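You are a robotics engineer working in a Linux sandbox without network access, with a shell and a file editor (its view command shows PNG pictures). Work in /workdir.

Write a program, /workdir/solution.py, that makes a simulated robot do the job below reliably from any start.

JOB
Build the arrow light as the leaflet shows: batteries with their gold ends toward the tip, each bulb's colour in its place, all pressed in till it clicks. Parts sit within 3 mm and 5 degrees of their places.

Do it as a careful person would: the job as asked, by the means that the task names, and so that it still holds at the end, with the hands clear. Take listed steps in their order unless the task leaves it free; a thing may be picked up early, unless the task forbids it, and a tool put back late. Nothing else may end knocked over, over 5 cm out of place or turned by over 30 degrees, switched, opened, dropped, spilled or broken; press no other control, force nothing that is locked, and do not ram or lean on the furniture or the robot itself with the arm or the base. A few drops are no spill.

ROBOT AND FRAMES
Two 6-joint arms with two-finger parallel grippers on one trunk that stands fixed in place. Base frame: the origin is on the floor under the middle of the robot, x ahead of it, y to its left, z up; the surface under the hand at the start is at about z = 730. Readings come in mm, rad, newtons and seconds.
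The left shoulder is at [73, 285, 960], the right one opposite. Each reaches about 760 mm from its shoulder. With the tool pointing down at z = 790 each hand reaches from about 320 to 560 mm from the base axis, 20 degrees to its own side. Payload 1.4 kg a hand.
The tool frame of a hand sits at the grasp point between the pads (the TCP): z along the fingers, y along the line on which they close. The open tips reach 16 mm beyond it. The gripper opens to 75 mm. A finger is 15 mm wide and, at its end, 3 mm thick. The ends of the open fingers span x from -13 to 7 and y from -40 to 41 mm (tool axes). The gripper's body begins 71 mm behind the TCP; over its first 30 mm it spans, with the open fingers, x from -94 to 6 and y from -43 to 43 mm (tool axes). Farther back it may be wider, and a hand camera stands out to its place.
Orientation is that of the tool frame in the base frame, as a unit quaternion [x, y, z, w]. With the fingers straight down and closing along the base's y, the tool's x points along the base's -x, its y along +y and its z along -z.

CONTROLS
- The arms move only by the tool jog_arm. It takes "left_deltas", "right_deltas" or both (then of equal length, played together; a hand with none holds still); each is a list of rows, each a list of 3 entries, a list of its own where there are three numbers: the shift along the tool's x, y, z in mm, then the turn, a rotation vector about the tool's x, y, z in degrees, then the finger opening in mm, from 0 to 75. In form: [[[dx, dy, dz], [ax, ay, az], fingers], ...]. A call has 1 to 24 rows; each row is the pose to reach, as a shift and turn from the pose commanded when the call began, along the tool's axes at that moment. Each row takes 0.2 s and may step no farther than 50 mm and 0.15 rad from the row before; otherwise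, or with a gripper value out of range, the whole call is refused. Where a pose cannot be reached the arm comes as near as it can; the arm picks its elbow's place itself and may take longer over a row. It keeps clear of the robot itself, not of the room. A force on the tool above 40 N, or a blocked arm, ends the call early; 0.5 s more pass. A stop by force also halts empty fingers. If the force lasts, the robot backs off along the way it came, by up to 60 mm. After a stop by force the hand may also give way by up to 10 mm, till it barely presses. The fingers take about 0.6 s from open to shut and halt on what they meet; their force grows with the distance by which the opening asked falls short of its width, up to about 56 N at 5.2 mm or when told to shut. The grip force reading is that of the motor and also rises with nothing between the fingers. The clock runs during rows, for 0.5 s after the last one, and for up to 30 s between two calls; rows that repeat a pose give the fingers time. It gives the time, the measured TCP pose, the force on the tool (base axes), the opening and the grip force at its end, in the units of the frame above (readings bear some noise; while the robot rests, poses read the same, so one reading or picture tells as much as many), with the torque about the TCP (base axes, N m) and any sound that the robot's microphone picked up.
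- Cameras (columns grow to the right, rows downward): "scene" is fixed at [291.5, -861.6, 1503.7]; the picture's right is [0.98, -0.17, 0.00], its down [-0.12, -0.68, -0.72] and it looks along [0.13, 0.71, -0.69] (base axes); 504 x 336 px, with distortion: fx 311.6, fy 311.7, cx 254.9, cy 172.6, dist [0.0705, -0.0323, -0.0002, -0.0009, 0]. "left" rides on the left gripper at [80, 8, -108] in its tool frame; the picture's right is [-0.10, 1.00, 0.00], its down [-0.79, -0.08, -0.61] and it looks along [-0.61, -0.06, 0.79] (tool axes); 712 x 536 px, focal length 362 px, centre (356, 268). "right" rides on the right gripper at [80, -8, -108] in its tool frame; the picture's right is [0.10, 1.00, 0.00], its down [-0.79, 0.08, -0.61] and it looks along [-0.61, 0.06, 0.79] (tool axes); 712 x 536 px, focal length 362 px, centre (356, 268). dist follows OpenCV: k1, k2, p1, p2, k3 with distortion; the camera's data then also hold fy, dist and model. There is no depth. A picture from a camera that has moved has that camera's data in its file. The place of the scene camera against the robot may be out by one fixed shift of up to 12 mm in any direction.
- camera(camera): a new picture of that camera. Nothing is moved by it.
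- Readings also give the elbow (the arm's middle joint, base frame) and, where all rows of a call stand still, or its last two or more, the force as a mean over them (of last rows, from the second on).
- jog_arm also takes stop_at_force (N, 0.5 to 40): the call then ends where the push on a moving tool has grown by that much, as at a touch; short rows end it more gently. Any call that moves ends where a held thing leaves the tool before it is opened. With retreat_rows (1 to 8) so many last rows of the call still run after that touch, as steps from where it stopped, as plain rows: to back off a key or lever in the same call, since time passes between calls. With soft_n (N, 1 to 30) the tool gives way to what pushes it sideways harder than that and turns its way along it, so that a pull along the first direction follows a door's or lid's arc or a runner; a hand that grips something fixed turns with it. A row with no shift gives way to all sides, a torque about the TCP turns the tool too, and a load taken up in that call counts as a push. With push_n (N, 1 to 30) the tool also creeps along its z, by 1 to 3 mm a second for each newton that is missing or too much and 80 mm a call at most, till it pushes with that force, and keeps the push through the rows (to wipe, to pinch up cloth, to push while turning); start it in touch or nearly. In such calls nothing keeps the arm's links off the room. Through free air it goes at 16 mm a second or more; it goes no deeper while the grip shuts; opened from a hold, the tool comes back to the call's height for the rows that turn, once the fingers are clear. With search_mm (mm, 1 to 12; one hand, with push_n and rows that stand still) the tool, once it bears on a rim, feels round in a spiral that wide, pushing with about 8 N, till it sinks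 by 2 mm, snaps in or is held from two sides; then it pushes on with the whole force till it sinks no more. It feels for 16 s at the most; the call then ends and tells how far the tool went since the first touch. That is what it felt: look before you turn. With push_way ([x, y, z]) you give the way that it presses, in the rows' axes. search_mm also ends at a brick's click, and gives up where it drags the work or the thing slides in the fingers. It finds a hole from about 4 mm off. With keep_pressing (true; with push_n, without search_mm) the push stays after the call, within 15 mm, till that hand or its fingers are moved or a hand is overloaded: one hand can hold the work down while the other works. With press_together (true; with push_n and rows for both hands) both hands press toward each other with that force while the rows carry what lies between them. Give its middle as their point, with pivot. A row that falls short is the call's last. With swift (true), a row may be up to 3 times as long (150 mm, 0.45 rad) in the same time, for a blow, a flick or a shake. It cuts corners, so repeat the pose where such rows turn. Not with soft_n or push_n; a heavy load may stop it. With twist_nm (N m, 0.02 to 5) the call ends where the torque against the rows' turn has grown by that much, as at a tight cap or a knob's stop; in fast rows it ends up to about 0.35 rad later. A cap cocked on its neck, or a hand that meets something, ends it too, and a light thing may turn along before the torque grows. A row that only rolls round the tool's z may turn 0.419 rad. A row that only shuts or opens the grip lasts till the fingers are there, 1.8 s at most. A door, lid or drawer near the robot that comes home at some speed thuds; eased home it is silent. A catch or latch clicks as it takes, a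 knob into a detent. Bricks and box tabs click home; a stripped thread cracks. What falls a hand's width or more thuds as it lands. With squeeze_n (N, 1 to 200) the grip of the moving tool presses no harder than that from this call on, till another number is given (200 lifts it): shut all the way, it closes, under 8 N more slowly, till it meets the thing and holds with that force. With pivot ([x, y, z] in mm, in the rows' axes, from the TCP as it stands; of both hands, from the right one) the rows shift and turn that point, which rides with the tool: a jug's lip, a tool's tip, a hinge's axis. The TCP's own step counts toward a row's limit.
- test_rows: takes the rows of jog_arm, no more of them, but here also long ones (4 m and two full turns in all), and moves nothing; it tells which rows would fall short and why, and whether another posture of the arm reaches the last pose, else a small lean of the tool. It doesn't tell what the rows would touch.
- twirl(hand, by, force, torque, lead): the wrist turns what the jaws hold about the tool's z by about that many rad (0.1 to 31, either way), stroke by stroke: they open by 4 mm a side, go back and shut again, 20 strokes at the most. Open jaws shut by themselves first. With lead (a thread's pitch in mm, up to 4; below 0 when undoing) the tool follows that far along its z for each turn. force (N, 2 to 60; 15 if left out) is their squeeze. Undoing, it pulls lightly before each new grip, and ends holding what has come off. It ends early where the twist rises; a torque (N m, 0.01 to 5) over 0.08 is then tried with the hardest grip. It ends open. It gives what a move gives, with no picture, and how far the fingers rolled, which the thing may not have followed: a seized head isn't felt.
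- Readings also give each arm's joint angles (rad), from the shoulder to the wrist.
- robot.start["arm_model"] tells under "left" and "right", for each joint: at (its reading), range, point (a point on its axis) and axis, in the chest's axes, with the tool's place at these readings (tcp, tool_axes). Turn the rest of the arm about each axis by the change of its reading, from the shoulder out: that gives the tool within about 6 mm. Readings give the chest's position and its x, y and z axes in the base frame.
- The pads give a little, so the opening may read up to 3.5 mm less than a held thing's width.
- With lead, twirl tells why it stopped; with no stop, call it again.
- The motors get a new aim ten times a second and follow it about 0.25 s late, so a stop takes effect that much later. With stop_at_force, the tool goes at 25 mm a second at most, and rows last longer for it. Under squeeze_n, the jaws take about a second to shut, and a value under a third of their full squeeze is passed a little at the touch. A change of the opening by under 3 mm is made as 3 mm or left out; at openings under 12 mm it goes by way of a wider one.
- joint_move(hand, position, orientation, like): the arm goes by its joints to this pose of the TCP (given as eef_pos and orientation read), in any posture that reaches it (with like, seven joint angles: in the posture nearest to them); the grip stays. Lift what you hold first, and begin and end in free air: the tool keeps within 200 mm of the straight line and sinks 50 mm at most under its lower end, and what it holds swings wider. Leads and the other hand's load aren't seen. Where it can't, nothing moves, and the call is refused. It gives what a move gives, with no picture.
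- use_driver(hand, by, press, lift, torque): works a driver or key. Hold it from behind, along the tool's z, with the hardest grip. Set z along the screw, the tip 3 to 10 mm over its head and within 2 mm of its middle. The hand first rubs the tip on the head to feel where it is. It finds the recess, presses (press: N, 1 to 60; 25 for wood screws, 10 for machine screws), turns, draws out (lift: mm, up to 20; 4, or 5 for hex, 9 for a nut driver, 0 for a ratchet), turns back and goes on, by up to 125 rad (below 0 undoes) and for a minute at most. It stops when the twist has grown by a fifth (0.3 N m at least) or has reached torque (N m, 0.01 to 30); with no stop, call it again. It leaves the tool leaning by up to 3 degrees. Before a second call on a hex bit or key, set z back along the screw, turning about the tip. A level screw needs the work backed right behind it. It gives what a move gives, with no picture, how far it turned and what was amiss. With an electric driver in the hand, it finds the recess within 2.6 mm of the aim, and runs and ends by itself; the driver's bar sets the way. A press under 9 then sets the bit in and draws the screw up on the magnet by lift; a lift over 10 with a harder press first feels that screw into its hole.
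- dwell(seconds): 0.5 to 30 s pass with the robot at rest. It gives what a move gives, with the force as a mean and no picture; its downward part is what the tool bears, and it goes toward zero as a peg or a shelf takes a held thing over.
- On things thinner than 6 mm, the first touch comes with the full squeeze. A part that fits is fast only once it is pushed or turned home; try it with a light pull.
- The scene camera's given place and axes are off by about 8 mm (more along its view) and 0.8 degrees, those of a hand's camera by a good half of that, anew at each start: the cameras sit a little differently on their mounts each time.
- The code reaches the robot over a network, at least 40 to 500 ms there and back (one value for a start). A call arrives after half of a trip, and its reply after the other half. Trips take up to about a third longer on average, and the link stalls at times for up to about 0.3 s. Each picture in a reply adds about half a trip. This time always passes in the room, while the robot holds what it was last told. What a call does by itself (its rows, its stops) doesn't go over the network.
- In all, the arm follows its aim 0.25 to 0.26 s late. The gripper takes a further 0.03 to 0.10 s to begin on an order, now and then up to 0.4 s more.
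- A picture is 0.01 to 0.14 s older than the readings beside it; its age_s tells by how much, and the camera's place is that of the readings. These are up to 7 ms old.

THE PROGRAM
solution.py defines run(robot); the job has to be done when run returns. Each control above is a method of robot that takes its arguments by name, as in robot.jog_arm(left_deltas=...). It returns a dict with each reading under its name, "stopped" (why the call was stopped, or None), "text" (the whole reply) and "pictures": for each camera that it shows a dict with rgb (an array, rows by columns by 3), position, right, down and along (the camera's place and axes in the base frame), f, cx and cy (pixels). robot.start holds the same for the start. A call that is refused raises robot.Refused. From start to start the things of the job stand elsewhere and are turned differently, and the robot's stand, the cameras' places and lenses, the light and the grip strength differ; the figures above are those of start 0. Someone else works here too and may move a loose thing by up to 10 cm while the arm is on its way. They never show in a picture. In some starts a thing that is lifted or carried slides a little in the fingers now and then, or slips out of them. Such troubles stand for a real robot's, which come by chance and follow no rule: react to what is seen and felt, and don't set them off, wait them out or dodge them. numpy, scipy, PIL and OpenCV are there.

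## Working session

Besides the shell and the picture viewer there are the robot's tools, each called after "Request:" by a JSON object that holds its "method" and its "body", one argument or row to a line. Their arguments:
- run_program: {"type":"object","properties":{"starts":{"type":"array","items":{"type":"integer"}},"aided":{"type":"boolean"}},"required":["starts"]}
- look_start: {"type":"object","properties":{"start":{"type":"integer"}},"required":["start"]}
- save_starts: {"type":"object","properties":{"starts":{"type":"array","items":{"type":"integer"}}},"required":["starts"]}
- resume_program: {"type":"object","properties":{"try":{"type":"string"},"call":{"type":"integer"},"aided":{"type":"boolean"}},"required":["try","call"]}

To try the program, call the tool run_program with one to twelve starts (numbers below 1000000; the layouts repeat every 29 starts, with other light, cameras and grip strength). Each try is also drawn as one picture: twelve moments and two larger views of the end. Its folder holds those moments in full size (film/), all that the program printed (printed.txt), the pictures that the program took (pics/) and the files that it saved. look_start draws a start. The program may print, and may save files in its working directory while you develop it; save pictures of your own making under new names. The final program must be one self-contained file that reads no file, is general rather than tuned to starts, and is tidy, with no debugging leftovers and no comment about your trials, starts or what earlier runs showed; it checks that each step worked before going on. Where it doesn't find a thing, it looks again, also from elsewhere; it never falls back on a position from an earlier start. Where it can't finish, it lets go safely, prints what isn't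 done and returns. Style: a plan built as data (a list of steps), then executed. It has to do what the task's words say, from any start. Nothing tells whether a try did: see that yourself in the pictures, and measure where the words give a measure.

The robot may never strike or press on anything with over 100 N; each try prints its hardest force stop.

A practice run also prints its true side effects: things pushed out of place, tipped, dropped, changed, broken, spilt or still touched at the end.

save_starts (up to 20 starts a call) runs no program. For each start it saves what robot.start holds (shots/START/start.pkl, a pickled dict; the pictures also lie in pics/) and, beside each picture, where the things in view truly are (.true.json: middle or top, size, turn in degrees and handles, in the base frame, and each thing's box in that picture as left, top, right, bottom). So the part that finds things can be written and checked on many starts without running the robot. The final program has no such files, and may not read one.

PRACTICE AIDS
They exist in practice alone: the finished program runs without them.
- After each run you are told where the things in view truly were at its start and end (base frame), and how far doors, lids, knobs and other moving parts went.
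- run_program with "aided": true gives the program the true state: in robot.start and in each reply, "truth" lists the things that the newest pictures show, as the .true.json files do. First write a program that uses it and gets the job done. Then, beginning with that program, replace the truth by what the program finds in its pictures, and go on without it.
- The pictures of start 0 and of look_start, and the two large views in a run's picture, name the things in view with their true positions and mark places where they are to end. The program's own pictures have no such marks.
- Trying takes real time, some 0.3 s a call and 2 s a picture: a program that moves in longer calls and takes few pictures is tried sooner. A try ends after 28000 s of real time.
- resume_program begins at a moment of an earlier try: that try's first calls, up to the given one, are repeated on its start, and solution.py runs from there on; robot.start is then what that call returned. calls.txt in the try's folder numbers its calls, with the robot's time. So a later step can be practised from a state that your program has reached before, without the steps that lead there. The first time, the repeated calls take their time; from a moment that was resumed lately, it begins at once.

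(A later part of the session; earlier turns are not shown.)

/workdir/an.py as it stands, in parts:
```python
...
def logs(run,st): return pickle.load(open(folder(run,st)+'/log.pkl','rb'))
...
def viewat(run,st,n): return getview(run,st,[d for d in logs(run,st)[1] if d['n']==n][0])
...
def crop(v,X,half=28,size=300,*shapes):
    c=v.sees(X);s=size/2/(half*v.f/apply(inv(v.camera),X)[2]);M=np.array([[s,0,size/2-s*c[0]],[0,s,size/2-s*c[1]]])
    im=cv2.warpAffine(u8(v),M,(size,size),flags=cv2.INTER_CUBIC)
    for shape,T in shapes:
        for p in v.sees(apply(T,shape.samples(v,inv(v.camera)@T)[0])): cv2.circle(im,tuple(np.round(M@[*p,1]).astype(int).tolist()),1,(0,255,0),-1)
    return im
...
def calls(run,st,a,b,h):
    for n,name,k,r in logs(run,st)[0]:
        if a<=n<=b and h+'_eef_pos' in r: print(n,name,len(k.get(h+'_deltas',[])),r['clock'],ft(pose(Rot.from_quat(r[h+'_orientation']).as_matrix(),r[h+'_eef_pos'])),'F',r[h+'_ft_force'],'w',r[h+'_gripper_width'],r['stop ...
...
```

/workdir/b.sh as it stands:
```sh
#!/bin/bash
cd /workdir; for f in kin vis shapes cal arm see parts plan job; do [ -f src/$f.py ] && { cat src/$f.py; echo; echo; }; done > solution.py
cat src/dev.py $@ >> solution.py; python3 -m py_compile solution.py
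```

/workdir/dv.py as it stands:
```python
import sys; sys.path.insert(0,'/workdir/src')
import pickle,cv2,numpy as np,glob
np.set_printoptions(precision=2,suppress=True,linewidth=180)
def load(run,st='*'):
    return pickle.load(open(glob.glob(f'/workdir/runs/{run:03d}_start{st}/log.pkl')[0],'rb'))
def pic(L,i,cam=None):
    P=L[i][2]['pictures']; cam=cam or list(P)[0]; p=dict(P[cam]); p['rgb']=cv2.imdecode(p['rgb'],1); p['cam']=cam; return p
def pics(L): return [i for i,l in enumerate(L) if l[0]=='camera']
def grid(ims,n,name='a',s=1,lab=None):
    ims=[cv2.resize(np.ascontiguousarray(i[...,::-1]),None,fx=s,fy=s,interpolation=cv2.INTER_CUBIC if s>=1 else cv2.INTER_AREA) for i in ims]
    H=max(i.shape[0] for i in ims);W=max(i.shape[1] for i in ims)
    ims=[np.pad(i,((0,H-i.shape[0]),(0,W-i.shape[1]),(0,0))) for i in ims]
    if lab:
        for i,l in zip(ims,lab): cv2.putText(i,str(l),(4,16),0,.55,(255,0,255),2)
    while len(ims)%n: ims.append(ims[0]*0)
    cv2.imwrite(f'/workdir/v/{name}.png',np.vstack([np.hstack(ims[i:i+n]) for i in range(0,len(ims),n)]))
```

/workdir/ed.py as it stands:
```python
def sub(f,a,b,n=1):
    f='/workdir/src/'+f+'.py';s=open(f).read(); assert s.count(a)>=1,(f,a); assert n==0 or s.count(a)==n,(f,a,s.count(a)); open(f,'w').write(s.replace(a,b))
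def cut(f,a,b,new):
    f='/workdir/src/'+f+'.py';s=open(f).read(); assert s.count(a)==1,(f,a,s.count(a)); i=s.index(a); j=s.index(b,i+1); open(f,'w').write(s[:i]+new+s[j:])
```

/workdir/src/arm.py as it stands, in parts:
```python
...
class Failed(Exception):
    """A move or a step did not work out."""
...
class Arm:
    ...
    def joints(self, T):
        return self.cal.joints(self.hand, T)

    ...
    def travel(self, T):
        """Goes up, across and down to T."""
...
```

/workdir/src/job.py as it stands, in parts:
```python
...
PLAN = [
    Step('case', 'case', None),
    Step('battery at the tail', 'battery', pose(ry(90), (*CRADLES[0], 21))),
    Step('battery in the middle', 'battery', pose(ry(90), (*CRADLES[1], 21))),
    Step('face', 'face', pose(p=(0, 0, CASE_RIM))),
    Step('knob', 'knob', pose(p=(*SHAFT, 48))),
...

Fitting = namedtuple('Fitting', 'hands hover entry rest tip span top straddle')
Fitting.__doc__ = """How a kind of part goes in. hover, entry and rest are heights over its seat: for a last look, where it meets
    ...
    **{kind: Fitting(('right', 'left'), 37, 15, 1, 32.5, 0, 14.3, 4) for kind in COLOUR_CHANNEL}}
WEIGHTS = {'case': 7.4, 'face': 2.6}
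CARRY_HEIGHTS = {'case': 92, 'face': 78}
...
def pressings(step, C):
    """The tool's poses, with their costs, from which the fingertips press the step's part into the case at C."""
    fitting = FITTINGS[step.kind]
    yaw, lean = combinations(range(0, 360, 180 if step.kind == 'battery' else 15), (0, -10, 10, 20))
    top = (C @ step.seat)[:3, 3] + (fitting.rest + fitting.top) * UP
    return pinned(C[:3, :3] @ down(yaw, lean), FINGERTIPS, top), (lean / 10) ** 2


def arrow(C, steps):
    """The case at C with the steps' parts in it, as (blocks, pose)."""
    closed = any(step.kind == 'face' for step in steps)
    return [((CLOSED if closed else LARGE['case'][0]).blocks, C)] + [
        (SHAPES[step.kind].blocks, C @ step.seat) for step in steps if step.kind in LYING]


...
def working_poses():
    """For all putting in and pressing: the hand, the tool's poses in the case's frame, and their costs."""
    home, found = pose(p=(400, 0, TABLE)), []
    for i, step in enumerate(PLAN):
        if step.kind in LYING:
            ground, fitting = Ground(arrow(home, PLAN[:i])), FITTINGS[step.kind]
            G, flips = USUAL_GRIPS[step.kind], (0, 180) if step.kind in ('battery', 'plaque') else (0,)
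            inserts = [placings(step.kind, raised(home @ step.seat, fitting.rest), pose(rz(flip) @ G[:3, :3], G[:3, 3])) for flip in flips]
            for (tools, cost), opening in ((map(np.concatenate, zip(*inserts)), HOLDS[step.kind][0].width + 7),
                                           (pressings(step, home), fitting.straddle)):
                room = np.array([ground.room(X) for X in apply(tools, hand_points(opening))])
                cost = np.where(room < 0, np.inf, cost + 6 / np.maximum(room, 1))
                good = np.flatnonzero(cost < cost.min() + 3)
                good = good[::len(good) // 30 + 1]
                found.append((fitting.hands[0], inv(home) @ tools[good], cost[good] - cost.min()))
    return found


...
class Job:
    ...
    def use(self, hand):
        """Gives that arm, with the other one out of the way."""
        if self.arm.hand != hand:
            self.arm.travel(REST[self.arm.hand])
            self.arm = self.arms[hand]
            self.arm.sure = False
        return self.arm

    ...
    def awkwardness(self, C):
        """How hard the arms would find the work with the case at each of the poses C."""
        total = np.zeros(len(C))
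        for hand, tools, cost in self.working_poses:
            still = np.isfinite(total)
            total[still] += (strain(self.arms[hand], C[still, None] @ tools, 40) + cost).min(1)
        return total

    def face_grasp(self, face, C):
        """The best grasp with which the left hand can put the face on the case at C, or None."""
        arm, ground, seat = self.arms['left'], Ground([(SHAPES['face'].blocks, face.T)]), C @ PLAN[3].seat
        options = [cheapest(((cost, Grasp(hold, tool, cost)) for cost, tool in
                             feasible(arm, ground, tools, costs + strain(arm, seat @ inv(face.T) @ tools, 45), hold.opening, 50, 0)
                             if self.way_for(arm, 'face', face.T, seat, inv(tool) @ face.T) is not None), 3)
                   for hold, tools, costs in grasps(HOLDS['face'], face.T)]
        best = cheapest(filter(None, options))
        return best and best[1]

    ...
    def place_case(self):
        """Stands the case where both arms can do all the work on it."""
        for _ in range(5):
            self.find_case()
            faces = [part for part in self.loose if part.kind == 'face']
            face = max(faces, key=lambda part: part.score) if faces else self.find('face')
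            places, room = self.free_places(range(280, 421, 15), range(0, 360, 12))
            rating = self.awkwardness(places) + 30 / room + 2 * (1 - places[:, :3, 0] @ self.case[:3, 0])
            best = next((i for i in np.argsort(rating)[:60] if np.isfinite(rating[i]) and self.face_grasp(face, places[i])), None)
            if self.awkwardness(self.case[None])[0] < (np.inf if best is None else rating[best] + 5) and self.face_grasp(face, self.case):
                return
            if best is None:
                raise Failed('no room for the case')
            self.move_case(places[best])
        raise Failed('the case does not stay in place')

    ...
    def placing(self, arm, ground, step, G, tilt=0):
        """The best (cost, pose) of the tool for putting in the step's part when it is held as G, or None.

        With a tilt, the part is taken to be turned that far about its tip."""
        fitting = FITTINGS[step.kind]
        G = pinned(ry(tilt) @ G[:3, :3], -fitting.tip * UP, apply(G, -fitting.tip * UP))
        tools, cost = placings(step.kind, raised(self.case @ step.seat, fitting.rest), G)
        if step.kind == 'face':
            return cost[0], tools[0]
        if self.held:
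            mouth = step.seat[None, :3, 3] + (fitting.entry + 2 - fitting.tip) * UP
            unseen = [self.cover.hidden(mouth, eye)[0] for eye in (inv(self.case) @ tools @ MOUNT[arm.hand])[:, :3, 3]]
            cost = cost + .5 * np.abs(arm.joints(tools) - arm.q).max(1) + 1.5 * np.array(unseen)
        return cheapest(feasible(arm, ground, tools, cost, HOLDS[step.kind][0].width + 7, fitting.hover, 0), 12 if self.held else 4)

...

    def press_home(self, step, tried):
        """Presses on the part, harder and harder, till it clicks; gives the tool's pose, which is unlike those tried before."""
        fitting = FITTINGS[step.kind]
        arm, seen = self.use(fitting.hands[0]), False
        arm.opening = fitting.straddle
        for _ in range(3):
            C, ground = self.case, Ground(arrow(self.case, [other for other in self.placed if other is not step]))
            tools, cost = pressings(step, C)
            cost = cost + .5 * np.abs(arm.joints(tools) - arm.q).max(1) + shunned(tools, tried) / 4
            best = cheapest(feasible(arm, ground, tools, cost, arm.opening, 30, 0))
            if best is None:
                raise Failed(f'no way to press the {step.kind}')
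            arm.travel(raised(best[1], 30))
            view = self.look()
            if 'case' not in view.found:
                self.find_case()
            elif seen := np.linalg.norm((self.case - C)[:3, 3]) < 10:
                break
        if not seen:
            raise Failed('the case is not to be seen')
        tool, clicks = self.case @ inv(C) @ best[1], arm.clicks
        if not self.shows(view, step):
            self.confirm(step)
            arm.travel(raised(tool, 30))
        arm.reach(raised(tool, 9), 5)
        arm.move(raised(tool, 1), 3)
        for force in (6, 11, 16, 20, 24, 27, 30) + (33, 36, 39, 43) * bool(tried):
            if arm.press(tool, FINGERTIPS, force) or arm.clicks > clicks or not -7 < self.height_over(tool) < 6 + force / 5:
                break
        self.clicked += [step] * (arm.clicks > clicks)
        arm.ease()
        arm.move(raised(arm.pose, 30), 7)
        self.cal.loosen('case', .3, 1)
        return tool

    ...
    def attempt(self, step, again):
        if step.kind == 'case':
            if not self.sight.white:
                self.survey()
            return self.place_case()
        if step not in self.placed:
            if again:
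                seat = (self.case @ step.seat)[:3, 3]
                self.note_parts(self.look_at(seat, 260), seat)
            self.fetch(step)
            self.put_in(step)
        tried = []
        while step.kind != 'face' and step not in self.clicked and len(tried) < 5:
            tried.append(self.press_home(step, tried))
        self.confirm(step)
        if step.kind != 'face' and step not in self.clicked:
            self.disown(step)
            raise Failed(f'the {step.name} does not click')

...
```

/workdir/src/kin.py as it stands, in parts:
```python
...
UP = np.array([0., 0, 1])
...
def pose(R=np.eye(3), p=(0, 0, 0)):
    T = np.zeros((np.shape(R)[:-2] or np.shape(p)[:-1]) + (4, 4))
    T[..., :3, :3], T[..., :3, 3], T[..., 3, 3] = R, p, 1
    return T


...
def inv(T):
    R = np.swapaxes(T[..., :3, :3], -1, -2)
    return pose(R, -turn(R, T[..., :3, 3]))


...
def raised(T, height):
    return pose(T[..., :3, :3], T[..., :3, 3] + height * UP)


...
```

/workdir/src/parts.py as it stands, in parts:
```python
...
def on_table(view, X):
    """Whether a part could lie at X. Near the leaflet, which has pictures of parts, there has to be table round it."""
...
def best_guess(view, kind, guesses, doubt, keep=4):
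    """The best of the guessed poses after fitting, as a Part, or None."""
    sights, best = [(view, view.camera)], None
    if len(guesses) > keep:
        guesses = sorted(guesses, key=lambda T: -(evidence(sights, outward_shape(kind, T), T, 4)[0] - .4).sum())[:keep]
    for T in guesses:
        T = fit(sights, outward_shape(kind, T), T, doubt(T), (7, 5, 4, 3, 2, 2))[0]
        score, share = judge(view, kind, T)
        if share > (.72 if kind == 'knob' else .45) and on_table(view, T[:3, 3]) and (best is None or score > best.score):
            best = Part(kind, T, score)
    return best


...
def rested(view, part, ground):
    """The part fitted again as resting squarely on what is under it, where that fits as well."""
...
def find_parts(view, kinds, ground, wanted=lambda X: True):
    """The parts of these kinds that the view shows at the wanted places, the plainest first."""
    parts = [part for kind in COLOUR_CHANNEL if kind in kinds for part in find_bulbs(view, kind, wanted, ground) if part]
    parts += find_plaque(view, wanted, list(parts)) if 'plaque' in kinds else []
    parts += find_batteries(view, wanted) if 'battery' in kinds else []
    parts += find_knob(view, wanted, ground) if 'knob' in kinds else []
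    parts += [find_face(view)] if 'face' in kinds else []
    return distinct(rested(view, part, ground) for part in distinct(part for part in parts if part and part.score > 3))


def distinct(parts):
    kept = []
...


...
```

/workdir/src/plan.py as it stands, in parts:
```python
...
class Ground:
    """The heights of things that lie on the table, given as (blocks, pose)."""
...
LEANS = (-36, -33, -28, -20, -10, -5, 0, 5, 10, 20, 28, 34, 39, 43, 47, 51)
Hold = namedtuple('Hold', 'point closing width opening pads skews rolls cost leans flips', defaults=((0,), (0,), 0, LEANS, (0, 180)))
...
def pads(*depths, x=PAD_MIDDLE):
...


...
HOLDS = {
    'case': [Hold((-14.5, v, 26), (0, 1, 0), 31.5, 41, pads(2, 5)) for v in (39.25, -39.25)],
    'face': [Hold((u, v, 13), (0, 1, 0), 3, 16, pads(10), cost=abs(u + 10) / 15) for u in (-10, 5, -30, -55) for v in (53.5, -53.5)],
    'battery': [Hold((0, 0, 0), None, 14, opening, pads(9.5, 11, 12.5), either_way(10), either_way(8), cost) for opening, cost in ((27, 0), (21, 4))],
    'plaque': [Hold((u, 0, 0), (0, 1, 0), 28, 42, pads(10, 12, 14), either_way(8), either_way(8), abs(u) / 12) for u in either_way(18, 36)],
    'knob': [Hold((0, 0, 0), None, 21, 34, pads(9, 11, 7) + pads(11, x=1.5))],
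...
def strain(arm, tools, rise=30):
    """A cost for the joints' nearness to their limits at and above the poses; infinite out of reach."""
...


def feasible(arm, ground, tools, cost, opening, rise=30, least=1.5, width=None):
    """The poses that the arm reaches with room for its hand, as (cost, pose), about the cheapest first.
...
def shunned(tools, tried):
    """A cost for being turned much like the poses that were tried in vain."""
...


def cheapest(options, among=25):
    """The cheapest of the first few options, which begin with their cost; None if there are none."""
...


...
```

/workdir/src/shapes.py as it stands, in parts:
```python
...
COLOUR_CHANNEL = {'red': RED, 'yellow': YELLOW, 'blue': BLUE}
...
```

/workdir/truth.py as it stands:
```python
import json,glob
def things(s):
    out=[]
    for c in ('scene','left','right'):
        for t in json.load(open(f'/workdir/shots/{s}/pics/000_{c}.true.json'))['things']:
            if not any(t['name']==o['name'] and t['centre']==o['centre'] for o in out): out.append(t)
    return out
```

```bash
cd /workdir && awk '/======== 13/{f=1} /FAILED/{if(f){print; exit}} f' runs/033_start0/trace.txt | grep -E "look|miss" | cut -c1-170 | sed -n '9,60p' | paste - - | cut -c1-200; cat > t49.py <<'E'
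exec(open('an.py').read())
ims=[]
for st,ns in ((0,(796,798,804,849,851,855)),):
    for n in ns:
        v=viewat(33,st,n);C=v.d['things']['case'];X=(C@PLAN[13].seat)[:3,3]+-5*UP
        ims.append(crop(v,X,45,450))
        print(n,[ (t['centre'],t.get('yaw')) for t in v.d['truth'] if ('blue push' in t['name'] and t['centre'][2]>785) or 'light case' in t['name']])
grid(ims,3)
E
python3 t49.py
```

```text
 794  1748 look r ['case'] (415.2,-64.2,-167.4) err[-2.8  0.8  0. ] dyaw0.6	 796  1752 look r ['case'] (415.3,-64.5,-167.3) err[-2.7  0.5  0. ] dyaw0.7
 798  1757 look r ['case'] (415.0,-63.9,-167.3) err[-3.   1.1  0. ] dyaw0.7	 798  1757 miss [ 0.5 -0.7 13.7] turn [-0.2  0.4  0. ]
 800  1761 look r ['case'] (415.2,-63.4,-167.3) err[-2.8  1.6  0. ] dyaw0.7	 800  1761 miss [-2.8 -1.7 14.1] turn [-0.6  1.4  0. ]
 802  1766 look r ['case'] (414.5,-63.4,-167.4) err[-3.5  1.6  0. ] dyaw0.6	 802  1766 miss [ 1.8  0.6 13.7] turn [-0.1  0.9  0. ]
 804  1770 look r ['case'] (414.6,-63.4,-167.4) err[-3.4  1.6  0. ] dyaw0.6	 804  1770 miss [ 2.7  1.5 13.9] turn [-0.   0.9  0. ]
 806  1774 look r ['case'] (414.5,-63.3,-167.4) err[-3.5  1.7  0. ] dyaw0.6	 806  1774 miss [ 2.9  1.3 13.9] turn [0.  0.6 0. ]
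 810  1797 look r ['case'] (414.8,-64.6,-167.5) err[-3.2  0.4  0. ] dyaw0.5	 810  1797 miss [ 2.1  3.1 13.9] turn [ 7.2 -3.7  0. ]
 813  1804 look r ['case'] (414.7,-64.5,-167.4) err[-3.3  0.5  0. ] dyaw0.6	 815  1808 look r ['case'] (415.1,-64.8,-167.5) err[-2.9  0.2  0. ] dyaw0.5
 817  1813 look r ['case'] (415.0,-64.2,-167.5) err[-3.   0.8  0. ] dyaw0.5	 817  1813 miss [ 2.   0.2 13.6] turn [ 0.1 -0.7  0. ]
 819  1817 look r ['case'] (415.0,-64.1,-167.4) err[-3.   0.9  0. ] dyaw0.6	 819  1817 miss [ 1.1 -0.4 13.6] turn [ 0.1 -0.5  0. ]
 821  1821 look r ['case'] (415.0,-64.0,-167.5) err[-3.  1.  0.] dyaw0.5	 821  1821 miss [ 2.7  1.  13.8] turn [ 0.4 -1.1  0. ]
 823  1826 look r ['case'] (414.6,-63.2,-167.4) err[-3.4  1.8  0. ] dyaw0.6	 823  1826 miss [-1.5 -0.7 13.9] turn [ 0.1 -0.4  0. ]
 825  1830 look r ['case'] (414.8,-63.5,-167.4) err[-3.2  1.5  0. ] dyaw0.6	 825  1830 miss [-4.1 -1.4 14.2] turn [-0.1  0.3  0. ]
 829  1853 look r ['case'] (414.8,-65.1,-167.7) err[-3.2 -0.1  0. ] dyaw0.3	 829  1853 miss [ 1.5  2.9 13.3] turn [4.  0.4 0. ]
 832  1859 look r ['case'] (414.5,-64.5,-167.5) err[-3.5  0.5  0. ] dyaw0.5	 834  1864 look r ['case'] (414.6,-64.5,-167.5) err[-3.4  0.5  0. ] dyaw0.5
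 836  1868 look r ['case'] (414.9,-64.9,-167.5) err[-3.1  0.1  0. ] dyaw0.5	 838  1872 look r ['case'] (414.9,-64.5,-167.5) err[-3.1  0.5  0. ] dyaw0.5
 838  1872 miss [-4.4 -2.  14. ] turn [-0.7  1.8  0. ]	 840  1877 look r ['case'] (414.8,-63.6,-167.5) err[-3.2  1.4  0. ] dyaw0.5
 840  1877 miss [ 2.1 -0.5 14. ] turn [-0.4  0.6  0. ]	 842  1881 look r ['case'] (414.6,-63.2,-167.5) err[-3.4  1.8  0. ] dyaw0.5
 842  1881 miss [ 5.6  2.2 14.2] turn [ 0.  -0.6  0. ]	 845  1888 look r ['case'] (414.6,-63.6,-167.4) err[-3.4  1.4  0. ] dyaw0.6
 847  1892 look r ['case'] (415.1,-64.0,-167.5) err[-2.9  1.   0. ] dyaw0.5	 849  1896 look r ['case'] (415.0,-63.5,-167.5) err[-3.   1.5  0. ] dyaw0.5
 849  1896 miss [ 0.7 -0.7 13.6] turn [-0.  -0.2  0. ]	 851  1900 look r ['case'] (414.8,-63.4,-167.4) err[-3.2  1.6  0. ] dyaw0.6
 851  1900 miss [ 0.3 -0.2 13.4] turn [0.  0.4 0. ]	 855  1923 look r ['case'] (414.7,-64.5,-167.6) err[-3.3  0.5  0. ] dyaw0.4
 855  1923 miss [ 4.   7.8 14.2] turn [ 6.  -0.2  0. ]	 858  1930 look r ['case'] (414.8,-64.4,-167.6) err[-3.2  0.6  0. ] dyaw0.4
796 [([418.0, -65.0, 754.0], -168.0), ([418.0, -33.0, 809.0], -84.0)]
798 [([418.0, -65.0, 754.0], -168.0), ([425.0, -32.0, 795.0], -81.0)]
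804 [([418.0, -65.0, 754.0], -168.0), ([428.0, -30.0, 795.0], -81.0)]
849 [([418.0, -65.0, 754.0], -168.0), ([425.0, -31.0, 795.0], -79.0)]
851 [([418.0, -65.0, 754.0], -168.0), ([425.0, -31.0, 795.0], -79.0)]
855 [([418.0, -65.0, 754.0], -168.0), ([429.0, -27.0, 796.0], -77.0)]
```

View /workdir/v/a.png

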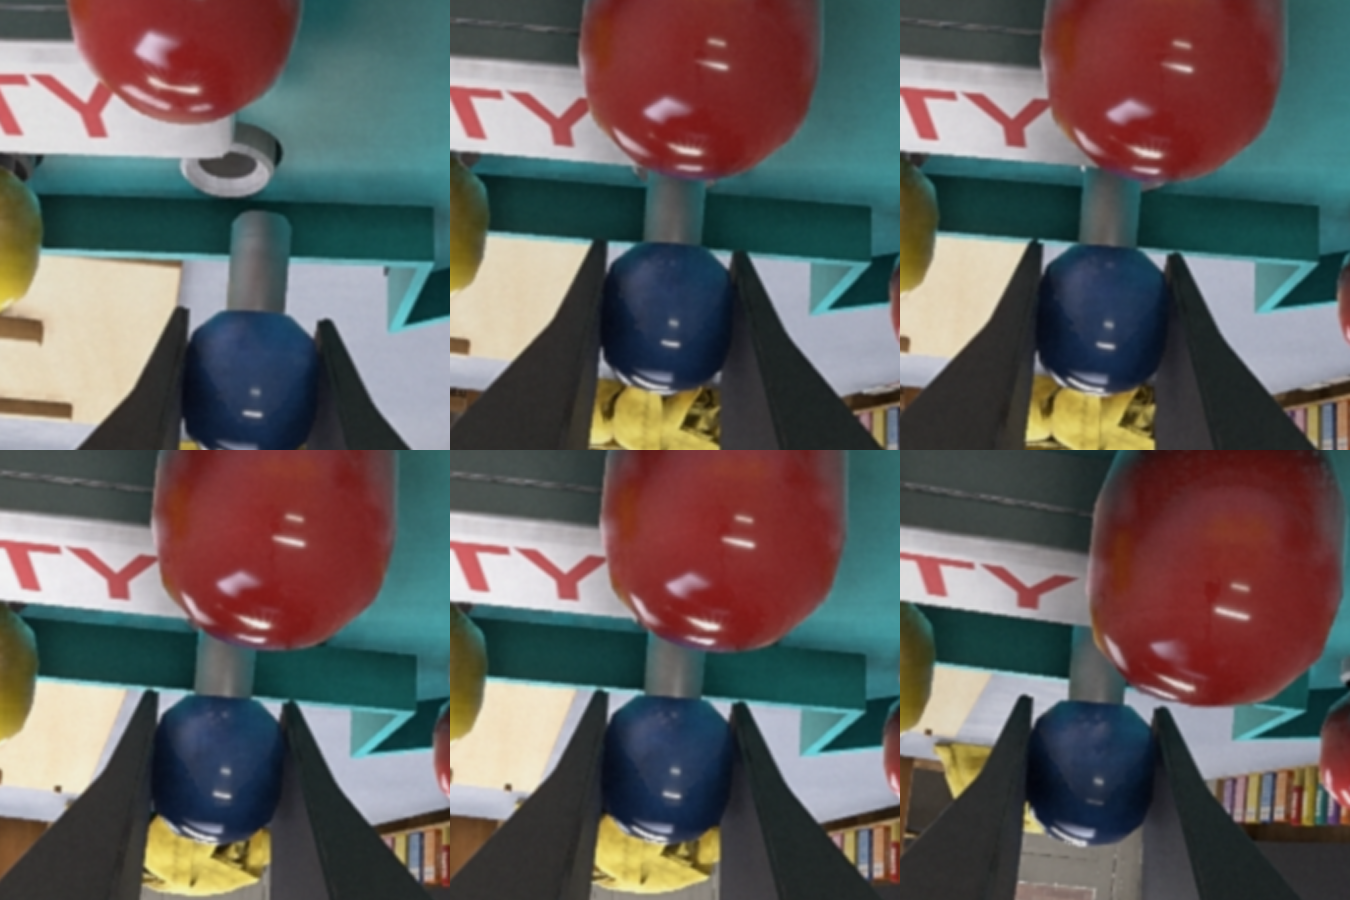

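```bash
cd /workdir && grep -h "STOP" runs/033_start*/trace.txt | cut -c12-110 | sed 's/row [0-9]*//' | sort | uniq -c; grep -B8 -A4 "STOP.*force" runs/033_start1/trace.txt | cut -c1-200; echo; grep -B8 -A22 "STOP" runs/033_start23/trace.txt | cut -c1-200 | head -40; echo; grep -B5 -A16 "STOP" runs/033_start10/trace.txt | cut -c1-200 | head -24
```

```text
      3    # STOP stopped in  (right hand): it sank and bears again, or is held from two sides; the co
     13    # STOP stopped in  (right hand): the arm was blocked (hand on something outside); the comma
      1    # STOP stopped in  (right hand): the arm was blocked; the commanded pose is now the measur
      3    # STOP stopped in  (right hand): the arm was blocked; the commanded pose is now the measure
      1    # STOP stopped in  (right hand): the force on the tool passed its limit at 40 N (the readin
      3    # STOP stopped in  (right hand): the held thing left the tool; the commanded pose is now th
 371   773 miss [-0.6 -1.6  0.6] turn [0.9 0.7 0. ]
 374   780 press_home hard 0
 377   784 look r ['case'] (365.4,-1.3,-48.2) err[ 0.4 -0.3  0. ] dyaw-0.2
 377   784 shows True err[ 0.5  0.1 -1.5]
 378   787 reach [ 0.4 -0.9 -0. ] F0.7
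 380   790 height_over 2.2 F[ 0.5 -0.9  6.8]
 381   792 height_over 2.7 F[-0.2  1.2 13.2]
 382   794    # heard: snap
 382   794    # STOP stopped in row 3 (right hand): the force on the tool passed its limit at 40 N (the readings are from after the stop); the commanded pose is now the measured one
 384   797 press_home clicked True
 387   800 look r ['case'] (364.9,-1.1,-48.3) err[-0.1 -0.1  0. ] dyaw-0.3
 387   800 shows True err[ 0.1 -0.6 -0.5]
 387   800 ======== 7 red bulb at the neck cpu 69

  40    70 find_case 
  43    98 look r ['case'] (460.5,93.6,-159.3) err[-1.5  0.6  0. ] dyaw-0.3
  43    98 move_case (460.5,93.6,-159.3) -> (370.0,20.0,-36.0)
  47   108 look r ['case'] (460.4,93.5,-159.3) err[-1.6  0.5  0. ] dyaw-0.3
  47   108 close_on right case [460.4  93.5 730. ] ax[-0.94, -0.35, -0.0] flat=False s0 err[-1.6  0.5  0. ] dyaw-0.3 tool [455.6 133.7 758.3] lean43 roll0 yaw21 cost 5.3 hold (-14.5, -39.25, 26) 31.5
  49   112 reach [-0.9 -0.8 -1.3] F-0.8
  51   116 reach [-0.1 -0.4  0.5] F0.1
  51   116 height_over 0.6 F[-0.7 -1.6  0.1]
  53   121    # STOP stopped in row 12 (right hand): the arm was blocked; the commanded pose is now the measured one
  53   121 FAILED stopped in row 12 (right hand): the arm was blocked; the commanded pose is now the measured one ['attempt:2327', 'place_case:2006', 'new:2434', 'move_case:2023', 'new:2434', 'close_o
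  53   121 recover held True width 31.5
  55   124    # STOP stopped in row 8 (right hand): the arm was blocked; the commanded pose is now the measured one
  55   124 drop_it 
  57   128 find_case 
  62   134 look r ['case'] (419.8,67.0,-158.2) err[-2.2  2.   0. ] dyaw0.8
  62   134 move_case (419.8,67.0,-158.2) -> (370.0,20.0,-36.0)
  66   145 look r ['case'] (422.1,65.9,-158.4) err[0.1 0.9 0. ] dyaw0.6
  66   145 close_on right case [422.1  65.9 730. ] ax[-0.93, -0.37, -0.0] flat=False s0 err[0.1 0.9 0. ] dyaw0.6 tool [447.9  33.9 757.6] lean10 roll0 yaw22 cost 4.2 hold (-14.5, 39.25, 26) 31.5
  69   150 reach [-0.   1.  -0.8] F-0.1
  70   152 reach [-3.2 -0.3 -0.6] F5.2
  70   152 height_over 0.8 F[-1.1 -1.5  5.2]
  72   156 close_on width 31.2 G [13.6 39.2 25.3] z[-0.16, -0.0, -0.99] x[0.99, 0.0, -0.16]
  79   171 reach [ 0.5 -1.9 -2.3] F-10.9
  82   176 find_case 
  85   179 look r ['case'] (368.4,18.5,-36.0) err[-3.6 -0.5  0. ] dyaw-0.0
  85   179 ======== 1 battery at the tail cpu 36
  88   184 look r ['board', 'case'] (369.9,19.7,-36.0) err[-2.1  0.7  0. ] dyaw-0.0
  88   184 inspect battery [ 504.9 -173.8  746. ] ax[-0.81, -0.58, 0.0] flat=True s38 err[-1.1  0.2 -0. ]
  91   191 look r ['board', 'case'] (370.0,19.6,-36.0) err[-2.   0.6  0. ] dyaw0.0
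  91   191 close_on right battery [ 505.3 -174.   746.4] ax[-0.81, -0.58, 0.0] flat=True s38 err[-0.7  0.   0.4] tool [ 515.1 -167.   757.1] lean5 roll0 yaw36 cost 6.5 hold (0, 0, -15) 14
  94   196 reach [-0.1  0.3  0.5] F0.9
  95   198 reach [-0.7  0.4  0.2] F0.7
  95   198 height_over 0.4 F[0.7 0.9 0.7]
  97   202 close_on width 13.2 G [12.9 -0.   9.8] z[1.0, -0.0, -0.09] x[0.09, -0.0, 1.0]
--
 128   254 lower h7.5 off[-1.9 -0.9] F[-0.5 -0.8  7.4] search False
 129   254 look r ['case'] (369.7,19.8,-36.0) err[-2.3  0.8  0. ] dyaw-0.0
 129   254 feel w13.2 [1.4 0.4 7.5] z[1.0, -0.03, -0.01] x[0.01, 0.01, 1.0] err[-1.9 -1.2  2.5]
 129   254 miss [-0.9 -2.   5.5] turn [ 2.2  3.1 -0.5]
 129   254 lower [297.7  75.8 764.6] lean4 roll-0 yaw142

  46   114 close_on right case [556.5 -62.3 730. ] ax[-0.02, -1.0, -0.0] flat=False s0 err[0.5 0.7 0. ] dyaw-0.2 tool [517.6 -49.3 757.6] lean10 roll0 yaw89 cost 2.5 hold (-14.5, -39.25, 26) 31.5
  48   117 reach [-1.1 -0.2  0. ] F-0.8
  50   121 reach [-1.6 -0.1 -0. ] F2.7
  50   121 height_over 0.7 F[-4.6 -1.2  2.7]
  52   125 close_on width 31.4 G [ 16.5 -39.2  25.1] z[-0.17, -0.0, -0.99] x[0.99, 0.0, -0.17]
  53   127    # STOP stopped in row 6 (right hand): the held thing left the tool; the commanded pose is now the measured one
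  53   127 FAILED stopped in row 6 (right hand): the held thing left the tool; the commanded pose is now the measured one ['attempt:2327', 'place_case:2006', 'new:2434', 'move_case:2024', 'bring:1915'
  53   127 recover held True width 0.0
  54   128 drop_it 
  56   132 find_case 
  59   135 look r [] 
  62   140 look r ['case'] (533.7,-66.6,-90.4) err[-0.3  0.4  0. ] dyaw0.6
  62   140 move_case (533.7,-66.6,-90.4) -> (370.0,20.0,-48.0)
  65   146 look r ['case'] (534.5,-67.2,-90.5) err[ 0.5 -0.2  0. ] dyaw0.5
  65   146 close_on right case [534.5 -67.2 730. ] ax[-0.01, -1.0, -0.0] flat=False s0 err[ 0.5 -0.2  0. ] dyaw0.5 tool [495.4 -54.5 757.8] lean5 roll0 yaw89 cost 2.0 hold (-14.5, -39.25, 26) 31.5
  67   149 reach [-0.7 -0.8  1.3] F-0.5
  69   152 reach [0.5 0.1 0.5] F4.2
  69   152 height_over 1.6 F[1.7 1.4 4.2]
  71   157 close_on width 31.4 G [ 15.5 -39.2  27.1] z[-0.09, 0.0, -1.0] x[1.0, 0.0, -0.09]
  77   168 reach [-0.6 -1.6 -0.8] F-11.3
  80   174 find_case 
  83   178 look r ['case'] (366.5,16.6,-47.8) err[-1.5 -1.4  0. ] dyaw0.2
```

```bash
cd /workdir && cat > t49.py <<'E'
exec(open('an.py').read())
calls(33,23,49,58,'right')
L={l[0]:l for l in logs(33,23)[0]}
for n in (52,53,54,55,56,57):
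    print(n,L[n][1],np.round([r[0]+r[1] for r in L[n][2].get('right_deltas',[])][-1:],1),{k:v for k,v in L[n][2].items() if k!='right_deltas'}, L[n][3].get('right_joint angles'),L[n][3].get('right_wrist_torque'),L[n][3].get('right_elbow'), L[n][3].get('left_eef_pos'))
print(L[53][3]['text'][:600])
E
python3 t49.py; ls runs/033_start23/film | head -20
```

```text
49 jog_arm 4 112.2 [446.8 147.7 796.8] lean47 roll3 yaw16 F [2.2, 2.6, -0.8] w 41.0  
50 jog_arm 8 114.4 [446.1 147.7 772.5] lean47 roll3 yaw16 F [-0.2, -1.3, 1.5] w 41.0  
51 jog_arm 3 115.6 [447.4 148.3 774.7] lean47 roll3 yaw16 F [-0.7, -1.6, 0.1] w 41.0  
52 jog_arm 4 117.2 [446.6 149.4 774.8] lean47 roll4 yaw16 F [-2.8, -4.7, -1.2] w 31.2  
53 jog_arm 12 120.6 [426.8 133.2 787.1] lean40 roll2 yaw19 F [0.7, -0.2, -9.0] w 31.5 stopped in row 12 (right hand): the arm was blocked; the commanded pose is now the measured one 
54 joint_move 0 121.4 [425.6 133.7 785.8] lean40 roll2 yaw19 F [-1.4, -1.1, -8.5] w 31.2  
55 jog_arm 8 124.1 [412.9 124.4 790.6] lean36 roll1 yaw20 F [0.3, 0.0, -6.5] w 31.5 stopped in row 8 (right hand): the arm was blocked; the commanded pose is now the measured one 
56 jog_arm 4 125.6 [414.1 123.6 790.5] lean36 roll1 yaw20 F [0.0, -0.1, -0.7] w 39.5  
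57 jog_arm 8 127.8 [415.5 124.  832.6] lean37 roll1 yaw20 F [-0.7, -0.3, -1.1] w 39.5  
58 jog_arm 1 128.6 [414.4 121.8 832.1] lean36 roll0 yaw20 F [-0.6, -0.2, -0.9] w 39.5  
52 jog_arm [[0. 0. 0. 0. 0. 0.]] {} [0.935, 1.0, 0.0, 1.349, 0.04, 1.955, 0.464] [0.41, -0.11, 0.18] [203.9, -104.9, 1103.2] [228.1, 485.8, 960.7]
53 jog_arm [[-112.     9.   -69.6   -0.6   -7.8    2.3]] {} [0.932, 0.941, 0.0, 1.337, 0.236, 1.909, 0.476] [0.56, -0.15, 0.14] [199.0, -113.0, 1116.2] [228.0, 485.7, 960.6]
54 joint_move [] {'hand': 'right', 'position': [447.26982259205425, 148.00259152496005, 829.710060821411], 'like': [0.9321272484958238, 0.8932637676706423, 0.0, 1.310760529873699, 0.1868476685525447, 1.9525425509005376, 0.4588433076182057], 'orientation': [-0.14654246964871281, 0.9043265906890808, 0.09512851618783136, 0.38944741284263446]} [0.934, 0.942, 0.0, 1.337, 0.237, 1.908, 0.478] [0.53, -0.08, 0.05] [199.1, -112.1, 1115.1] [228.0, 485.6, 960.6]
55 jog_arm [[-50.5   6.3 -44.1  -1.3  -2.1   1. ]] {} [0.934, 0.92, 0.0, 1.326, 0.344, 1.881, 0.49] [0.57, -0.26, 0.04] [196.8, -115.0, 1120.0] [228.0, 485.7, 960.6]
56 jog_arm [[0. 0. 0. 0. 0. 0.]] {} [0.934, 0.92, 0.0, 1.326, 0.344, 1.888, 0.489] [0.02, 0.05, 0.01] [196.8, -115.0, 1120.0] [228.0, 485.7, 960.6]
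57 jog_arm [[-41.1   2.1 -47.7  -0.7  -1.7   0.4]] {} [0.934, 0.85, 0.0, 1.283, 0.442, 1.895, 0.487] [0.05, 0.03, -0.01] [190.0, -123.9, 1134.0] [228.0, 485.6, 960.6]
clock: 120.6
left_eef_pos: [228.0, 485.7, 960.6]
left_orientation: [-0.364, 0.931, 0.021, 0.027]
left_ft_force: [0.8, -0.2, -0.3]
left_mean force: [0.65, 0.38, -0.34]
left_wrist_torque: [0.01, -0.02, -0.01]
left_gripper_width: 75.0
left_grip_force: 0.1
left_joint angles: [-0.813, 0.026, 0.0, 1.866, 1.183, 1.587, -0.068]
left_elbow: [78.9, 319.9, 1224.0]
right_eef_pos: [426.8, 133.2, 787.1]
right_orientation: [-0.161, 0.925, 0.075, 0.336]
right_ft_force: [0.7, -0.2, -9.0]
right_mean force: [-0.26, -0.42, -12.5]
right_wrist_torque: [0.56, -0.15, 0.14]
right_gripper_width: 31.5
right_grip_force: 
00_0s.png
01_39s.png
02_98s.png
03_164s.png
04_231s.png
05_326s.png
06_454s.png
07_622s.png
08_813s.png
09_1006s.png
10_1177s.png
11_1367s.png
```

```bash
cd /workdir && awk '/======== 5/{f=1} /does not go in/{if(f){print; exit}} f' runs/033_start19/trace.txt | grep -E "close_on|FAILED|lower h|miss|push|set_aside|inspect" | cut -c1-190 | head -52; echo; awk '/======== 3/{f=1} /======== 4/{exit} f' runs/033_start3/trace.txt | grep -E "close_on|FAILED|lower h|miss|push|set_aside|inspect" | cut -c1-120 | tail -34 | paste - - | cut -c1-170
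```

```text
 260   461 inspect plaque [ 594.9 -497.9  746.3] ax[-0.83, -0.55, -0.13] flat=False s90 err[0.9 2.1 2.3] dyaw0.6
 263   466 close_on right plaque [ 594.1 -500.4  748. ] ax[-0.84, -0.53, -0.13] flat=False s90 err[ 0.1 -0.4  4. ] dyaw-0.8 tool [ 591.7 -502.5  761.8] lean-21 roll-1 yaw-142 cost 6.0 hold (
 267   472 FAILED the fingers did not get down round the plaque ['attempt:2332', 'fetch:2165', 'pick_up:2112', 'new:2434', 'close_on:1868']
 274   486 inspect plaque [ 593.6 -501.4  746.6] ax[-0.83, -0.54, -0.13] flat=False s91 err[-0.4 -1.4  2.6] dyaw0.1
 277   492 close_on right plaque [ 595.7 -497.7  746.1] ax[-0.84, -0.54, -0.11] flat=False s91 err[1.7 2.3 2.1] dyaw-0.2 tool [ 587.3 -501.5  756.9] lean32 roll2 yaw20 cost 7.0 hold (0, 0, 0
 284   504 close_on width 27.3 G [-0.1 -0.  14.4] z[-0.46, -0.0, -0.89] x[0.89, 0.0, -0.46]
 289   515 lower h6.9 off[2.2 0.9] F[-0.8 -0.8  5.2] search False
 290   515 miss [2.2 1.7 5.6] turn [ 0.5 -1.2  0.3]
 291   519 lower h7.8 off[1. 0.] F[-1.1 -0.7  5.7] search False
 292   519 miss [-1.3 -0.5  5.5] turn [ 0.1 -0.7 -0.2]
 293   523 lower h8.1 off[-1.8 -1.4] F[-1.   0.5  6.4] search False
 294   523 miss [-3.2 -1.5  5.5] turn [-0.1 -0.5  0.2]
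 295   527 lower h7.9 off[-2.9 -1.3] F[-2.5 -2.3  5.6] search False
 296   527 miss [-1.   0.2  5.5] turn [-0.  -0.5  0.1]
 297   531 lower h8.2 off[-2.4 -0.5] F[-1.2 -0.4  7.6] search False
 298   531 miss [-0.1  1.   5.5] turn [-0.  -0.6 -0.1]
 299   536 push (9,) {'search_mm': 5}
 301   553 lower h8.5 off[1.5 0.9] F[-0.3 -0.1  4.1] search True
 302   553 miss [3.6 2.7 5.8] turn [ 0.1 -1.1  1.3]
 306   562 lower h5.7 off[0.8 1.9] F[-1.8  0.6  4.5] search False
 307   562 miss [2.5 2.4 5.1] turn [ 0.1 -1.1  0.2]
 308   569 lower h7.5 off[0.1 1.7] F[ 0.1 -0.5  6.6] search False
 309   569 miss [-1.7 -1.1  5.5] turn [-0.  -0.7  0.1]
 310   573 lower h7.7 off[-1.1  1.2] F[-0.6 -0.5  6.5] search False
 311   573 miss [-0.6 -0.3  5.5] turn [-0.  -0.6 -0. ]
 312   577 lower h8.2 off[-1.9  0. ] F[-1.2 -1.2  7.4] search False
 313   577 miss [-1.5 -1.1  5.5] turn [-0.3 -0.4 -0. ]
 314   581 lower h7.9 off[-0.6  0.6] F[-1.4 -0.2  7. ] search False
 315   581 miss [ 1.5 -0.1  5.5] turn [ 0.3 -0.9 -0.1]
 316   586 push (9,) {'search_mm': 5}
 318   603 lower h8.0 off[ 1.8 -0.7] F[-0.5  0.5  2.2] search True
 319   603 miss [2.9 1.  6. ] turn [ 1.8 -3.1  0.5]
 323   612 lower h7.5 off[1.3 1.1] F[-0.6  0.5  6.1] search False
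 324   612 miss [1.9 0.4 5.6] turn [ 0.4 -0.9  0. ]
 325   616 lower h8.2 off[1.1 1.2] F[-0.2  0.1  7.1] search False
 326   616 miss [0.8 0.5 5.6] turn [ 0.5 -1.   0.2]
 327   620 lower h8.0 off[-1.1 -2. ] F[-1.2 -1.   7.4] search False
 328   620 miss [-3.2 -2.5  5.6] turn [-0.1 -0.4 -0.1]
 329   624 lower h8.0 off[-2.6 -1.5] F[-2.8 -0.8  6.4] search False
 330   624 miss [-1.3 -0.7  5.6] turn [-0.2 -0.4 -0. ]
 331   628 lower h7.3 off[-2.5 -1.4] F[-1.6 -1.7  5.3] search False
 332   628 miss [0.8 1.  5.6] turn [-0.2 -0.4  0.1]
 333   632 push (9,) {'search_mm': 5}
 335   650 lower h8.5 off[ 1.3 -1. ] F[-0.6 -0.6  3.5] search True
 336   650 miss [2.5 1.8 6.1] turn [ 1.5 -3.   0.6]
 340   657 FAILED the plaque does not go in ['attempt:2333', 'put_in:2260']

 198   372 lower h10.3 off[1.4 0.9] F[1.1 0.4 4.4] search False	 199   372 miss [2.2 1.1 9.4] turn [ 0.2 -0.6  0.3]
 200   376 lower h10.2 off[3.8 1.1] F[ 1.1 -0.8  3.7] search False	 201   376 miss [ 2.4 -0.   9.8] turn [ 0.1 -0.7  0. ]
 202   380 lower h9.7 off[2.3 1.5] F[-0.2 -1.4  6.1] search False	 203   380 miss [-1.6  0.6  9.3] turn [ 0.7 -0.4  0.3]
 204   384 lower h9.3 off[1.2 1.3] F[-2.5  1.3  4.7] search False	 205   384 miss [-0.8 -0.3  8.8] turn [ 0.4 -0.6 -0.2]
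 206   387 lower h10.2 off[1.1 0. ] F[ 0.8 -1.4  5. ] search False	 207   387 miss [-0.2 -1.1  9. ] turn [ 0.7 -0.3 -0.2]
 208   391 push (9,) {'search_mm': 5}	 210   409 lower h10.0 off[-0.3 -1.8] F[ 1.1 -1.3  2.4] search True
 211   409 miss [-1.  -2.3 11.2] turn [ 2.8 -1.9  0. ]	 223   428 lower h10.4 off[3.2 2. ] F[ 2.2 -2.   6.8] search False
 224   428 miss [3.1 1.9 9.2] turn [ 0.7 -0.   0.1]	 225   432 lower h9.7 off[1.6 2.7] F[0.2 0.6 4.7] search False
 226   432 miss [-1.8  0.4  9.1] turn [ 0.8 -0.6  0.4]	 227   435 lower h10.4 off[-0.4  2.7] F[-0.4  1.2  4.9] search False
 228   435 miss [-1.7  0.1  9.2] turn [ 1.   0.2 -0.1]	 229   439 lower h10.8 off[ 1.6 -1. ] F[ 2.8 -1.4  8. ] search False
 230   439 miss [ 1.6 -3.6  9.1] turn [ 0.7 -0.  -0.4]	 231   442 lower h9.9 off[-0.6  0.7] F[-0.3  0.5  5.1] search False
 232   442 miss [-2.   0.4  9.4] turn [ 0.7  0.2 -0.4]	 233   446 push (9,) {'search_mm': 5}
 235   464 lower h9.7 off[4.9 2.1] F[ 0.2  0.  -0.6] search True	 236   464 miss [5.6 2.1 8.5] turn [0.3 0.5 0.7]
 248   482 lower h10.1 off[2.4 1.5] F[1.4 0.3 6.2] search False	 249   482 miss [1.7 0.6 9.2] turn [0.7 0.1 0.2]
 250   486 lower h10.1 off[2.4 1. ] F[ 1.  -0.6  5.9] search False	 251   486 miss [ 0.9 -0.   9.1] turn [0.6 0.1 0.4]
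 252   490 lower h10.1 off[2.6 1.4] F[ 1.4 -1.1  4.5] search False	 253   490 miss [-0.1  1.   9.2] turn [ 0.5  0.1 -0.1]
 255   495 lower h1.9 off[2.3 1.6] F[ 2.4 -1.5  2.6] search False	 256   495 miss [-0.3 -0.6  1.4] turn [0.3 0.  0. ]
```

```bash
cd /workdir && python3 - <<'E'
exec(open('ed.py').read())
# leaflet check only when searching
sub('parts', "if share > (.72 if kind == 'knob' else .45) and on_table(view, T[:3, 3]) and (best is None or score > best.score):", "if share > (.72 if kind == 'knob' else .45) and (best is None or score > best.score):")
sub('parts', "    return distinct(rested(view, part, ground) for part in distinct(part for part in parts if part and part.score > 3))",
 "    parts = distinct(part for part in parts if part and part.score > 3 and on_table(view, part.place))\n    return distinct(rested(view, part, ground) for part in parts)")
sub('plan', "'case': [Hold((-14.5, v, 26), (0, 1, 0), 31.5, 41, pads(2, 5)) for v in (39.25, -39.25)],", "'case': [Hold((-14.5, v, 26), (0, 1, 0), 31.5, 41, pads(2, 5), leans=LEANS[3:-5]) for v in (39.25, -39.25)],")
sub('job', "+ 1.5 * np.array(unseen)", "+ 3 * np.array(unseen)")
# either hand may press
sub('job', '"""For all putting in and pressing: the hand, the tool\'s poses in the case\'s frame, and their costs."""', '"""For all putting in and pressing: the hands that may do it, the tool\'s poses in the case\'s frame, and their costs."""')
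sub('job', """            for (tools, cost), opening in ((map(np.concatenate, zip(*inserts)), HOLDS[step.kind][0].width + 7),
                                           (pressings(step, home), fitting.straddle)):""", """            for (tools, cost), opening, hands in ((map(np.concatenate, zip(*inserts)), HOLDS[step.kind][0].width + 7, fitting.hands[:1]),
                                                  (pressings(step, home), fitting.straddle, fitting.hands)):""")
sub('job', "found.append((fitting.hands[0], inv(home)", "found.append((hands, inv(home)")
cut('job', "        for hand, tools, cost in self.working_poses:", "    def face_grasp", '''        for hands, tools, cost in self.working_poses:
            least = np.full(len(C), 40.)
            for extra, hand in zip((0, 4), hands):
                still = (total < 80) & (least > extra)
                least[still] = np.minimum(least[still], (strain(self.arms[hand], C[still, None] @ tools, 40) + cost).min(1) + extra)
            total += least
        return total

''')
sub('job', "best = next((i for i in np.argsort(rating)[:60] if np.isfinite(rating[i]) and self.face_grasp(face, places[i])), None)", "best = next((i for i in np.argsort(rating)[:100] if self.face_grasp(face, places[i])), None)")
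cut('job', "    def press_home(self, step, tried):", "            arm.travel(raised(best[1], 30))", '''    def pressing(self, step, tried):
        """The hand and the tool's pose with which to press the step's part; the pose is unlike those tried before."""
        fitting, ground = FITTINGS[step.kind], Ground(arrow(self.case, [other for other in self.placed if other is not step]))
        tools, cost = pressings(step, self.case)
        for arm in map(self.arms.get, fitting.hands):
            extra = .5 * np.abs(arm.joints(tools) - arm.q).max(1) + shunned(tools, tried) / 4
            if best := cheapest(feasible(arm, ground, tools, cost + extra, fitting.straddle, 30, 0)):
                return arm.hand, best[1]
        raise Failed(f'no way to press the {step.kind}')

    def press_home(self, step, tried):
        """Presses on the part, harder and harder, till it clicks; gives the tool's pose."""
        fitting, seen = FITTINGS[step.kind], False
        for _ in range(3):
            C, (hand, tool) = self.case, self.pressing(step, tried)
            arm = self.use(hand)
            arm.opening = fitting.straddle
''')
sub('job', "            arm.travel(raised(best[1], 30))", "            arm.travel(raised(tool, 30))")
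sub('job', "tool, clicks = self.case @ inv(C) @ best[1], arm.clicks", "tool, clicks = self.case @ inv(C) @ tool, arm.clicks")
sub('job', "for force in (6, 11, 16, 20, 24, 27, 30) + (33, 36, 39, 43) * bool(tried):", "for force in FORCES[:np.searchsorted(FORCES, fitting.force + 5 * len(tried), 'right')]:")
sub('job', "while step.kind != 'face' and step not in self.clicked and len(tried) < 5:", "while step not in self.clicked and len(tried) < FITTINGS[step.kind].presses:")
cut('job', "Fitting = namedtuple(", "WEIGHTS =", '''Fitting = namedtuple('Fitting', 'hands hover entry rest tip span top straddle force presses', defaults=(0, 0, 0, 0))
Fitting.__doc__ = """How a kind of part goes in. hover, entry and rest are heights over its seat: for a last look, where it meets
its place, and where it lies till pressed. It meets its place tip below its middle and up to span beside it.
The fingers press on it top above its middle, straddle apart, at first with no more than force, and at most presses times."""
FITTINGS = {
    'battery': Fitting(('right', 'left'), 50, 14, 6, 0, 25, 5.7, 8, 20, 2),
    'face': Fitting(('left',), 40, 8, 0, 0, 100),
    'knob': Fitting(('left', 'right'), 38, 10.5, 1, 10, 0, 10, 4, 30, 5),
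    'plaque': Fitting(('right', 'left'), 35, 8, 1, 7, 35, 7, 12, 30, 4),
    **{kind: Fitting(('right', 'left'), 37, 15, 1, 32.5, 0, 14.3, 4, 30, 5) for kind in COLOUR_CHANNEL}}
FORCES = (6, 11, 16, 20, 24, 27, 30, 33, 36, 39, 43)
''')
sub('job', """            if again:
                seat =""", """            if again and not self.sight.closed:
                self.place_case()
            if again:
                seat =""")
E
./b.sh; python3 t11.py
```

```text
0 n14 t1 (418,-65,-168) r (385,-100,180) awk 2 t4
1 n14 t1 (501,-14,-90) l (370,0,-48) awk 1 t5
2 n14 t1 (477,39,-86) l (370,0,-48) awk 1 t4
3 n14 t1 (509,31,-22) l (370,0,-36) awk 1 t4
4 n14 t1 (476,-109,0) r (370,-20,-36) awk 1 t3
5 n14 t1 (445,3,171) r (385,-20,108) awk 1 t5
6 n14 t1 (462,-81,-10) r (370,-0,-36) awk 1 t3
7 n14 t1 (500,180,-90) l (325,40,72) awk 8 t2
8 n14 t1 (413,-64,161) r (415,-60,120) awk 0 t3
9 n14 t1 (474,-51,-1) r (370,0,-36) awk 1 t3
10 n14 t1 (556,-63,-91) r (370,-0,-48) awk 1 t5
11 n14 t1 (501,-8,179) l (385,-40,96) awk 1 t5
12 n14 t1 (500,81,-90) l (370,40,-36) awk 3 t3
13 n13 t1 (433,-44,15) r (370,0,-36) awk 1 t4
14 n14 t1 (547,41,-88) l (370,20,-36) awk 1 t3
15 n14 t1 (492,-15,1) r (370,0,-36) awk 1 t4
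16 n14 t1 (450,-10,-4) r (370,0,-36) awk 1 t3
17 n14 t1 (415,78,-5) l (370,0,-36) awk 1 t3
18 n14 t1 (458,29,173) r (370,0,-48) awk 1 t3
19 n13 t1 (458,-17,-176) r (415,-40,132) awk 1 t3
20 n14 t1 (451,9,-178) l (340,-40,60) awk 2 t4
21 n14 t1 (482,10,-173) l (415,-60,132) awk 1 t6
22 n14 t1 (462,-9,168) l (355,-60,48) awk 1 t3
23 n14 t1 (462,93,-159) r (370,20,-36) awk 1 t4
24 n14 t1 (463,-56,162) r (415,-80,120) awk 0 t3
25 n14 t1 (452,-113,-8) r (355,-100,48) awk 1 t2
26 n14 t1 (511,41,-89) l (370,20,-36) awk 1 t4
27 n13 t1 (414,63,8) l (370,0,-36) awk 1 t4
28 n14 t1 (500,30,-90) l (370,0,-36) awk 1 t3
```

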